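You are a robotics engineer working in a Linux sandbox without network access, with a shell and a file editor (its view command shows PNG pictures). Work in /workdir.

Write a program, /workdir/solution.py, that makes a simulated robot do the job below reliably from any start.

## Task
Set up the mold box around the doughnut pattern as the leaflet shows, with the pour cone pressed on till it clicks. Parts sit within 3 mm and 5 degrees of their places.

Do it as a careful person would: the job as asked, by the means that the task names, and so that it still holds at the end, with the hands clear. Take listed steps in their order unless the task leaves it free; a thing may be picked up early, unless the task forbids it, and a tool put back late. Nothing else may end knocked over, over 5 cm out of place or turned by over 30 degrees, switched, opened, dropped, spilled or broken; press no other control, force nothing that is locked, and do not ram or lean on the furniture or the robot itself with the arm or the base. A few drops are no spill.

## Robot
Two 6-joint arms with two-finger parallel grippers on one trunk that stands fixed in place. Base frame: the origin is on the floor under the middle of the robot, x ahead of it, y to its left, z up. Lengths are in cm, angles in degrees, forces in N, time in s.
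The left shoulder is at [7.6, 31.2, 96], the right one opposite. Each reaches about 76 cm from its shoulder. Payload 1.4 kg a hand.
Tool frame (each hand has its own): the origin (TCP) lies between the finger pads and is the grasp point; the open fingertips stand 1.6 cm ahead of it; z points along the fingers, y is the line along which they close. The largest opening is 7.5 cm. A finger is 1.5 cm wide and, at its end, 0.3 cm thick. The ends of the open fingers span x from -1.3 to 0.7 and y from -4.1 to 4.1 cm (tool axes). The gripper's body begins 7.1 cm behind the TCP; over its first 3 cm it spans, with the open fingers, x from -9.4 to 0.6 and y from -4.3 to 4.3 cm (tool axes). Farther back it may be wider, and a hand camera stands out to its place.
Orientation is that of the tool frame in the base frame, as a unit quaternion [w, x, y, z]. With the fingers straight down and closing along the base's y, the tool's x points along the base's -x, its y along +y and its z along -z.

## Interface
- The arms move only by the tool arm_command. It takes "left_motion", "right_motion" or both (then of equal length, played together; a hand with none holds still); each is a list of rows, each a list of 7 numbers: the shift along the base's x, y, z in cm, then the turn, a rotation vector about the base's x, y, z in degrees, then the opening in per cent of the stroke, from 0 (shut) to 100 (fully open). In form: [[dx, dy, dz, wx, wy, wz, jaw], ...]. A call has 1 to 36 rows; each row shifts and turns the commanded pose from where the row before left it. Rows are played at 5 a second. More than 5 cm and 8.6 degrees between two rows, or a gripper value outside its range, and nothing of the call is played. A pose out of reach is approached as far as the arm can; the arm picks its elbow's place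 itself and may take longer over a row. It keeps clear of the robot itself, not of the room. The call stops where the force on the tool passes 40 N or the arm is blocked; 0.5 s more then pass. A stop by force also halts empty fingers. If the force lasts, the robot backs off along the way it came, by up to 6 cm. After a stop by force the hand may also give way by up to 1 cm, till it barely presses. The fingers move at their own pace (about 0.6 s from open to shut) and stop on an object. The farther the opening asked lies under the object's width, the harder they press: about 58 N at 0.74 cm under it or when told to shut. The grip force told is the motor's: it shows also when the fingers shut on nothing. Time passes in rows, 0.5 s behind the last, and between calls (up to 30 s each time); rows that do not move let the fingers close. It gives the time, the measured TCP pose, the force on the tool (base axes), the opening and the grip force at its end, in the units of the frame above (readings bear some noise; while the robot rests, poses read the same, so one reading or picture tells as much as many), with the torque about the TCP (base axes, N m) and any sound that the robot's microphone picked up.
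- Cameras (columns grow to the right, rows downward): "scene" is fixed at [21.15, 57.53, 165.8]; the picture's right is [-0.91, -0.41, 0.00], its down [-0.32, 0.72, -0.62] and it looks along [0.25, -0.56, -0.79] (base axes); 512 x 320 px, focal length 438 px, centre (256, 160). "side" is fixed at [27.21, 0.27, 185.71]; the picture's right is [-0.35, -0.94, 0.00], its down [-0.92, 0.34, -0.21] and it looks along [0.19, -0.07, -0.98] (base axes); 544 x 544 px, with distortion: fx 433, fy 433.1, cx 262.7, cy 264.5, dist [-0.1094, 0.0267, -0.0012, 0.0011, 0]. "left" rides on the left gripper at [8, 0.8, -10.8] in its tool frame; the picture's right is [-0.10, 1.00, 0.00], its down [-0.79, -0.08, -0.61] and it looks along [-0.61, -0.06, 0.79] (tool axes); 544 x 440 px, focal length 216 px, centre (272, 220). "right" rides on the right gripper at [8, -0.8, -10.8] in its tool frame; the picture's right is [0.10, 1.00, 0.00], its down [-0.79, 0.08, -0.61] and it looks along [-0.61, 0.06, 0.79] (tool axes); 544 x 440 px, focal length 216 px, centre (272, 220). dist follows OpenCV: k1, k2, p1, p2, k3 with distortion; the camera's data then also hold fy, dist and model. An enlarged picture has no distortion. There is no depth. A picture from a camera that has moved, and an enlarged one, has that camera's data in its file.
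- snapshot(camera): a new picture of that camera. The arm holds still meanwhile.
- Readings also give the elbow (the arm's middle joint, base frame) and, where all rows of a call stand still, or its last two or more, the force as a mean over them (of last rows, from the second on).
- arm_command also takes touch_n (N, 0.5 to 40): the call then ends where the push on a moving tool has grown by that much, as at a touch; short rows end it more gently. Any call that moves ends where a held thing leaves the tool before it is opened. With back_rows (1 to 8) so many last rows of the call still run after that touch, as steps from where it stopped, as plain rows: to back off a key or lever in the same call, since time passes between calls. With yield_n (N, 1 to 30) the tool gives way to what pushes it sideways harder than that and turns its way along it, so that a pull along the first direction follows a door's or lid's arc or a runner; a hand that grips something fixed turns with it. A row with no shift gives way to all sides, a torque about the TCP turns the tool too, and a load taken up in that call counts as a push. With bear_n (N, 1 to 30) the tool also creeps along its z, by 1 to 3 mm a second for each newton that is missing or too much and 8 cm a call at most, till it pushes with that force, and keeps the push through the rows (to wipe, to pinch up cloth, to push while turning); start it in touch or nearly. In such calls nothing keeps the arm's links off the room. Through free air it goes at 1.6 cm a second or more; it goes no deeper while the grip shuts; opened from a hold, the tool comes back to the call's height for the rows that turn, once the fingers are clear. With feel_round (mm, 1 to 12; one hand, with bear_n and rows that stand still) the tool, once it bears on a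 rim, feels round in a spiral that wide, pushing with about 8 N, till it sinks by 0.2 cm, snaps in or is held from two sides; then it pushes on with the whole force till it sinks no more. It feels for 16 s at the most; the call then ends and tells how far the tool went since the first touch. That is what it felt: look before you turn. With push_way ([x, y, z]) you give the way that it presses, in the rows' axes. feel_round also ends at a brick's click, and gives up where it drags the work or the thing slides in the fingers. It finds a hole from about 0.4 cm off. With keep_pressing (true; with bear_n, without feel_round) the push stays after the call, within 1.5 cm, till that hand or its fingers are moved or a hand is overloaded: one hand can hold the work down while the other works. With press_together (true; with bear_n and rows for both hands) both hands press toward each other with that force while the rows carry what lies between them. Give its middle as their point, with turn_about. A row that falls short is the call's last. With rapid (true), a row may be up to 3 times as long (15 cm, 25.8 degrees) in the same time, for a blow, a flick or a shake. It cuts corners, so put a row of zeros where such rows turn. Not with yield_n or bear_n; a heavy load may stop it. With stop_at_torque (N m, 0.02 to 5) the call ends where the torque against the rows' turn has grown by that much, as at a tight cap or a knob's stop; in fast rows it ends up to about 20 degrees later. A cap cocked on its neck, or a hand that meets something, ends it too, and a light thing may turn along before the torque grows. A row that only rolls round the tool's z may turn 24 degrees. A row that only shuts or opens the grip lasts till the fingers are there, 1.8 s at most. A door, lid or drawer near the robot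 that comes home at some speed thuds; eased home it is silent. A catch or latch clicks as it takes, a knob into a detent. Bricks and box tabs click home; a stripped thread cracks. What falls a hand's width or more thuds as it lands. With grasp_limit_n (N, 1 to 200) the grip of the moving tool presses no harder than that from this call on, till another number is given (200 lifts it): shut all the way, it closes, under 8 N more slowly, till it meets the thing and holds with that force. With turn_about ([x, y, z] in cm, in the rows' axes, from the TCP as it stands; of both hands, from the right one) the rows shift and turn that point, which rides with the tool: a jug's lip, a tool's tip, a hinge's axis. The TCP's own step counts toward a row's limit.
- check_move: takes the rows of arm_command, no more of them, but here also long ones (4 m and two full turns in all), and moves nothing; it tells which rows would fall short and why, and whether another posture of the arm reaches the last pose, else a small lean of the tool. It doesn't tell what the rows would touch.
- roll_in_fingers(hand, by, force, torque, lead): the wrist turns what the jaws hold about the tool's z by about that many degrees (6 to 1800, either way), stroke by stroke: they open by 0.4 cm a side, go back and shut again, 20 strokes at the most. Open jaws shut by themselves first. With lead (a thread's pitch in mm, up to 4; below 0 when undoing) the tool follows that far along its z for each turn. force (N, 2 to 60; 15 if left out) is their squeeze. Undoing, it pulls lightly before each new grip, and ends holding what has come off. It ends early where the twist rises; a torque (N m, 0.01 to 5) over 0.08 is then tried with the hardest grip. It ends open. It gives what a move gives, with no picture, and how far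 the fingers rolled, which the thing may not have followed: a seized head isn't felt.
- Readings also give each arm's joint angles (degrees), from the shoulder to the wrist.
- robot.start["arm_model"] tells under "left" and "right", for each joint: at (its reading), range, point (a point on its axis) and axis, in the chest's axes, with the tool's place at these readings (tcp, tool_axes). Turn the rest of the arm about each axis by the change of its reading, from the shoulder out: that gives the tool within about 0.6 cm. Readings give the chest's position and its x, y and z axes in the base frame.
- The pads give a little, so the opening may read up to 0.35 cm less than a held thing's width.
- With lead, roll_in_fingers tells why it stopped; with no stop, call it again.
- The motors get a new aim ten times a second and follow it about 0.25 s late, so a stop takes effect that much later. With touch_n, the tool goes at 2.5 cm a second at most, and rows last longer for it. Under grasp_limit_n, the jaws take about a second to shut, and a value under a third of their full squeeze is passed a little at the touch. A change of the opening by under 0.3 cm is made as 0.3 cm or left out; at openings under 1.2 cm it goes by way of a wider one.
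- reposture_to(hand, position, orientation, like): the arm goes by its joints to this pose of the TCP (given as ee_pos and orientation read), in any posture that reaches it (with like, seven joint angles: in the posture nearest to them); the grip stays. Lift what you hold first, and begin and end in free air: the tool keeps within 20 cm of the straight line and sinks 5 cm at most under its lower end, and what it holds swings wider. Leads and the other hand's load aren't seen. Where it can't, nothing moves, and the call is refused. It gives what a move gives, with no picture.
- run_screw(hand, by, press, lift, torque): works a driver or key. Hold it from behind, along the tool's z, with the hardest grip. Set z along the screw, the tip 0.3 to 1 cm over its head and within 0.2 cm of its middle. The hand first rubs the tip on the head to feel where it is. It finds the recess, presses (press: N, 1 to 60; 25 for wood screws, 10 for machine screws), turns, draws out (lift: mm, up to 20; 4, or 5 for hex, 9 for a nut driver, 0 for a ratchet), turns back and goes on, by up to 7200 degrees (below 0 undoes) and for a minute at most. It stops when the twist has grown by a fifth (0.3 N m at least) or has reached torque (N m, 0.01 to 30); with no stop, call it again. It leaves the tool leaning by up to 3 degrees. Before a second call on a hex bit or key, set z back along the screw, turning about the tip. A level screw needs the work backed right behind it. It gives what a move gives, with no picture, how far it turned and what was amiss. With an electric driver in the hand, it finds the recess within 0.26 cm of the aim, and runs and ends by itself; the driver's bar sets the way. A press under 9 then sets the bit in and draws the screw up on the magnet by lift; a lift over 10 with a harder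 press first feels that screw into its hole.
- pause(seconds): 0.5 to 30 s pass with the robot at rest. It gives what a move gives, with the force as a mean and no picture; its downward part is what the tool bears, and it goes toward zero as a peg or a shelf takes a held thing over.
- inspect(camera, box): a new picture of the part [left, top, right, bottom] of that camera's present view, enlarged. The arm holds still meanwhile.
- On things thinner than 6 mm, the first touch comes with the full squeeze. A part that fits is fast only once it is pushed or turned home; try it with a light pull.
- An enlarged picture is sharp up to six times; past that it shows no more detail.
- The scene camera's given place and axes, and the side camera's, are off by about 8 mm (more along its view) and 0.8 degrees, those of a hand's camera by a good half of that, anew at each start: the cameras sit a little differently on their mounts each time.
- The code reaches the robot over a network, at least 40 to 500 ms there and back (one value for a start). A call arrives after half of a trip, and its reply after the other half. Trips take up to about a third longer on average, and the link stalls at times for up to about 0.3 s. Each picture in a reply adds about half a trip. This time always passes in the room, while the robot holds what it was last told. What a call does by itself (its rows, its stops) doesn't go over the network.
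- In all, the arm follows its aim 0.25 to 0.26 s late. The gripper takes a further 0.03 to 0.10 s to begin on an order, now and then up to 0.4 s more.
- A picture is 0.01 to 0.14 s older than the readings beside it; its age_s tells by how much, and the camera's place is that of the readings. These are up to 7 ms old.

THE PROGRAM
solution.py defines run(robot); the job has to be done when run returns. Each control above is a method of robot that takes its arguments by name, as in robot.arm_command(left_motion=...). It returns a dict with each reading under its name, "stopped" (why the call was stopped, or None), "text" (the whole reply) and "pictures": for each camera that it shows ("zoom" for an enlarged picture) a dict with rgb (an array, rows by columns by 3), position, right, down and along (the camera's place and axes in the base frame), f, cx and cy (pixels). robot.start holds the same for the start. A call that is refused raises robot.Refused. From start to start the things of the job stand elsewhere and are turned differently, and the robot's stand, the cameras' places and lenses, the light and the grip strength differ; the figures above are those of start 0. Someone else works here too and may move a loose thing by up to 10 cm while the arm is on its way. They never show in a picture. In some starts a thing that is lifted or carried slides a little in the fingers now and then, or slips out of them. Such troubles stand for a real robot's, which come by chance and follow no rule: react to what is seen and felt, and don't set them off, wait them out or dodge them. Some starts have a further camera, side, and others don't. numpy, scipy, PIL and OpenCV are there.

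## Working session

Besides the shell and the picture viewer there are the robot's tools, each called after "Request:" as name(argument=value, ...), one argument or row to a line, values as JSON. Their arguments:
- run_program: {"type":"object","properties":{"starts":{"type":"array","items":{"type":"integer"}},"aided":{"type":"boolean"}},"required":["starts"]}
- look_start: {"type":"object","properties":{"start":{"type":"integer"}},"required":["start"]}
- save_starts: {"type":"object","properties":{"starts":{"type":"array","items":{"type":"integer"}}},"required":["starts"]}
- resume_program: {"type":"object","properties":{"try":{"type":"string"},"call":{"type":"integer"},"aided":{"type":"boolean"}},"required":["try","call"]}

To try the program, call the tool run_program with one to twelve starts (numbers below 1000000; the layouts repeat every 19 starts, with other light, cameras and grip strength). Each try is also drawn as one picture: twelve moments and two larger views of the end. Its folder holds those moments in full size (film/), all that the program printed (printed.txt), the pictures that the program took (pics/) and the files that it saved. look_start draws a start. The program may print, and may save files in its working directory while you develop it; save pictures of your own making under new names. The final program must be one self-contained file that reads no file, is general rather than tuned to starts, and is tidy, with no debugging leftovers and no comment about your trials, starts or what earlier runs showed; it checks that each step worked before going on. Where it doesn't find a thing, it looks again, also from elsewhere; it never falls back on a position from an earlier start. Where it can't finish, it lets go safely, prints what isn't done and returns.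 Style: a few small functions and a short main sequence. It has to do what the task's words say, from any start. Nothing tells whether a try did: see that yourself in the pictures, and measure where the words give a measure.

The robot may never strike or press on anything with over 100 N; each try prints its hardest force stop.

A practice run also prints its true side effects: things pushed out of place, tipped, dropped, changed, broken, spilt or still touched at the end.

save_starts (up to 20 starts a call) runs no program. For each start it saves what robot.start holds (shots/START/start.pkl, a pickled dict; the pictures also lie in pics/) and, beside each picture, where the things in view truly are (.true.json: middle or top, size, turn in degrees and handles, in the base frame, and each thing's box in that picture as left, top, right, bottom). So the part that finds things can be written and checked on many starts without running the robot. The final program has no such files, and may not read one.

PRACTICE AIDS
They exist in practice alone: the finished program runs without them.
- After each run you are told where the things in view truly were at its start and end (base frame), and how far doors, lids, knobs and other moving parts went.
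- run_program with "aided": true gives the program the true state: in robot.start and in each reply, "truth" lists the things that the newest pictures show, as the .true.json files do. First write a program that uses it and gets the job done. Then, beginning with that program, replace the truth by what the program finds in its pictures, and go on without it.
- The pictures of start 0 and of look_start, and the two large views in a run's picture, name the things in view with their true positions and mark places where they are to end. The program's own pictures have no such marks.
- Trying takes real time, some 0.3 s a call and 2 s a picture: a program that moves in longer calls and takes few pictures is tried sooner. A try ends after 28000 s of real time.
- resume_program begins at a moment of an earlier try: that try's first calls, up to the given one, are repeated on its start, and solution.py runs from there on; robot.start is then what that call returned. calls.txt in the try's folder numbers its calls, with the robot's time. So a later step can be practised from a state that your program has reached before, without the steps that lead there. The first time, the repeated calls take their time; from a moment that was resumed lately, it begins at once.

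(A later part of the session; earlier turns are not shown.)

View /workdir/pics/a.png

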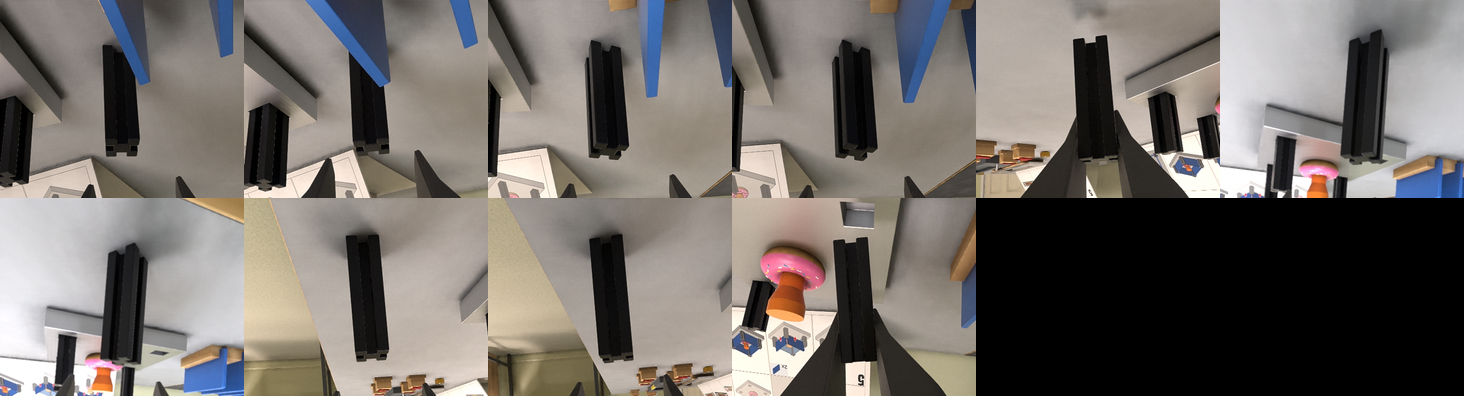

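```bash
cd /workdir; cmp solution.py runs/070_start129/solution.py && cmp solution.py runs/071_start152/solution.py && echo "identical to the tested file"; cat runs/07[01]_start*/printed.txt | sort | uniq -c | sort -rn; grep -l slipped runs/07[01]_start*/printed.txt | wc -l
```

```text
identical to the tested file
     24 The mold box is set up.
      7 Setback: the panel was not seen in its seat.
      3 Setback: the post slipped out of the fingers.
      3 Setback: the doughnut slipped out of the fingers.
      2 Setback: the fingers did not get to the post.
      2 Setback: the doughnut is not where it was.
      2 Setback: the cone slipped out of the fingers.
      2 Setback: the cone is not where it was.
      2 Setback: no cone was found.
      1 Setback: the post is out of reach.
      1 Setback: the post has swung too far in the fingers.
      1 Setback: the grasp missed the post.
6
```

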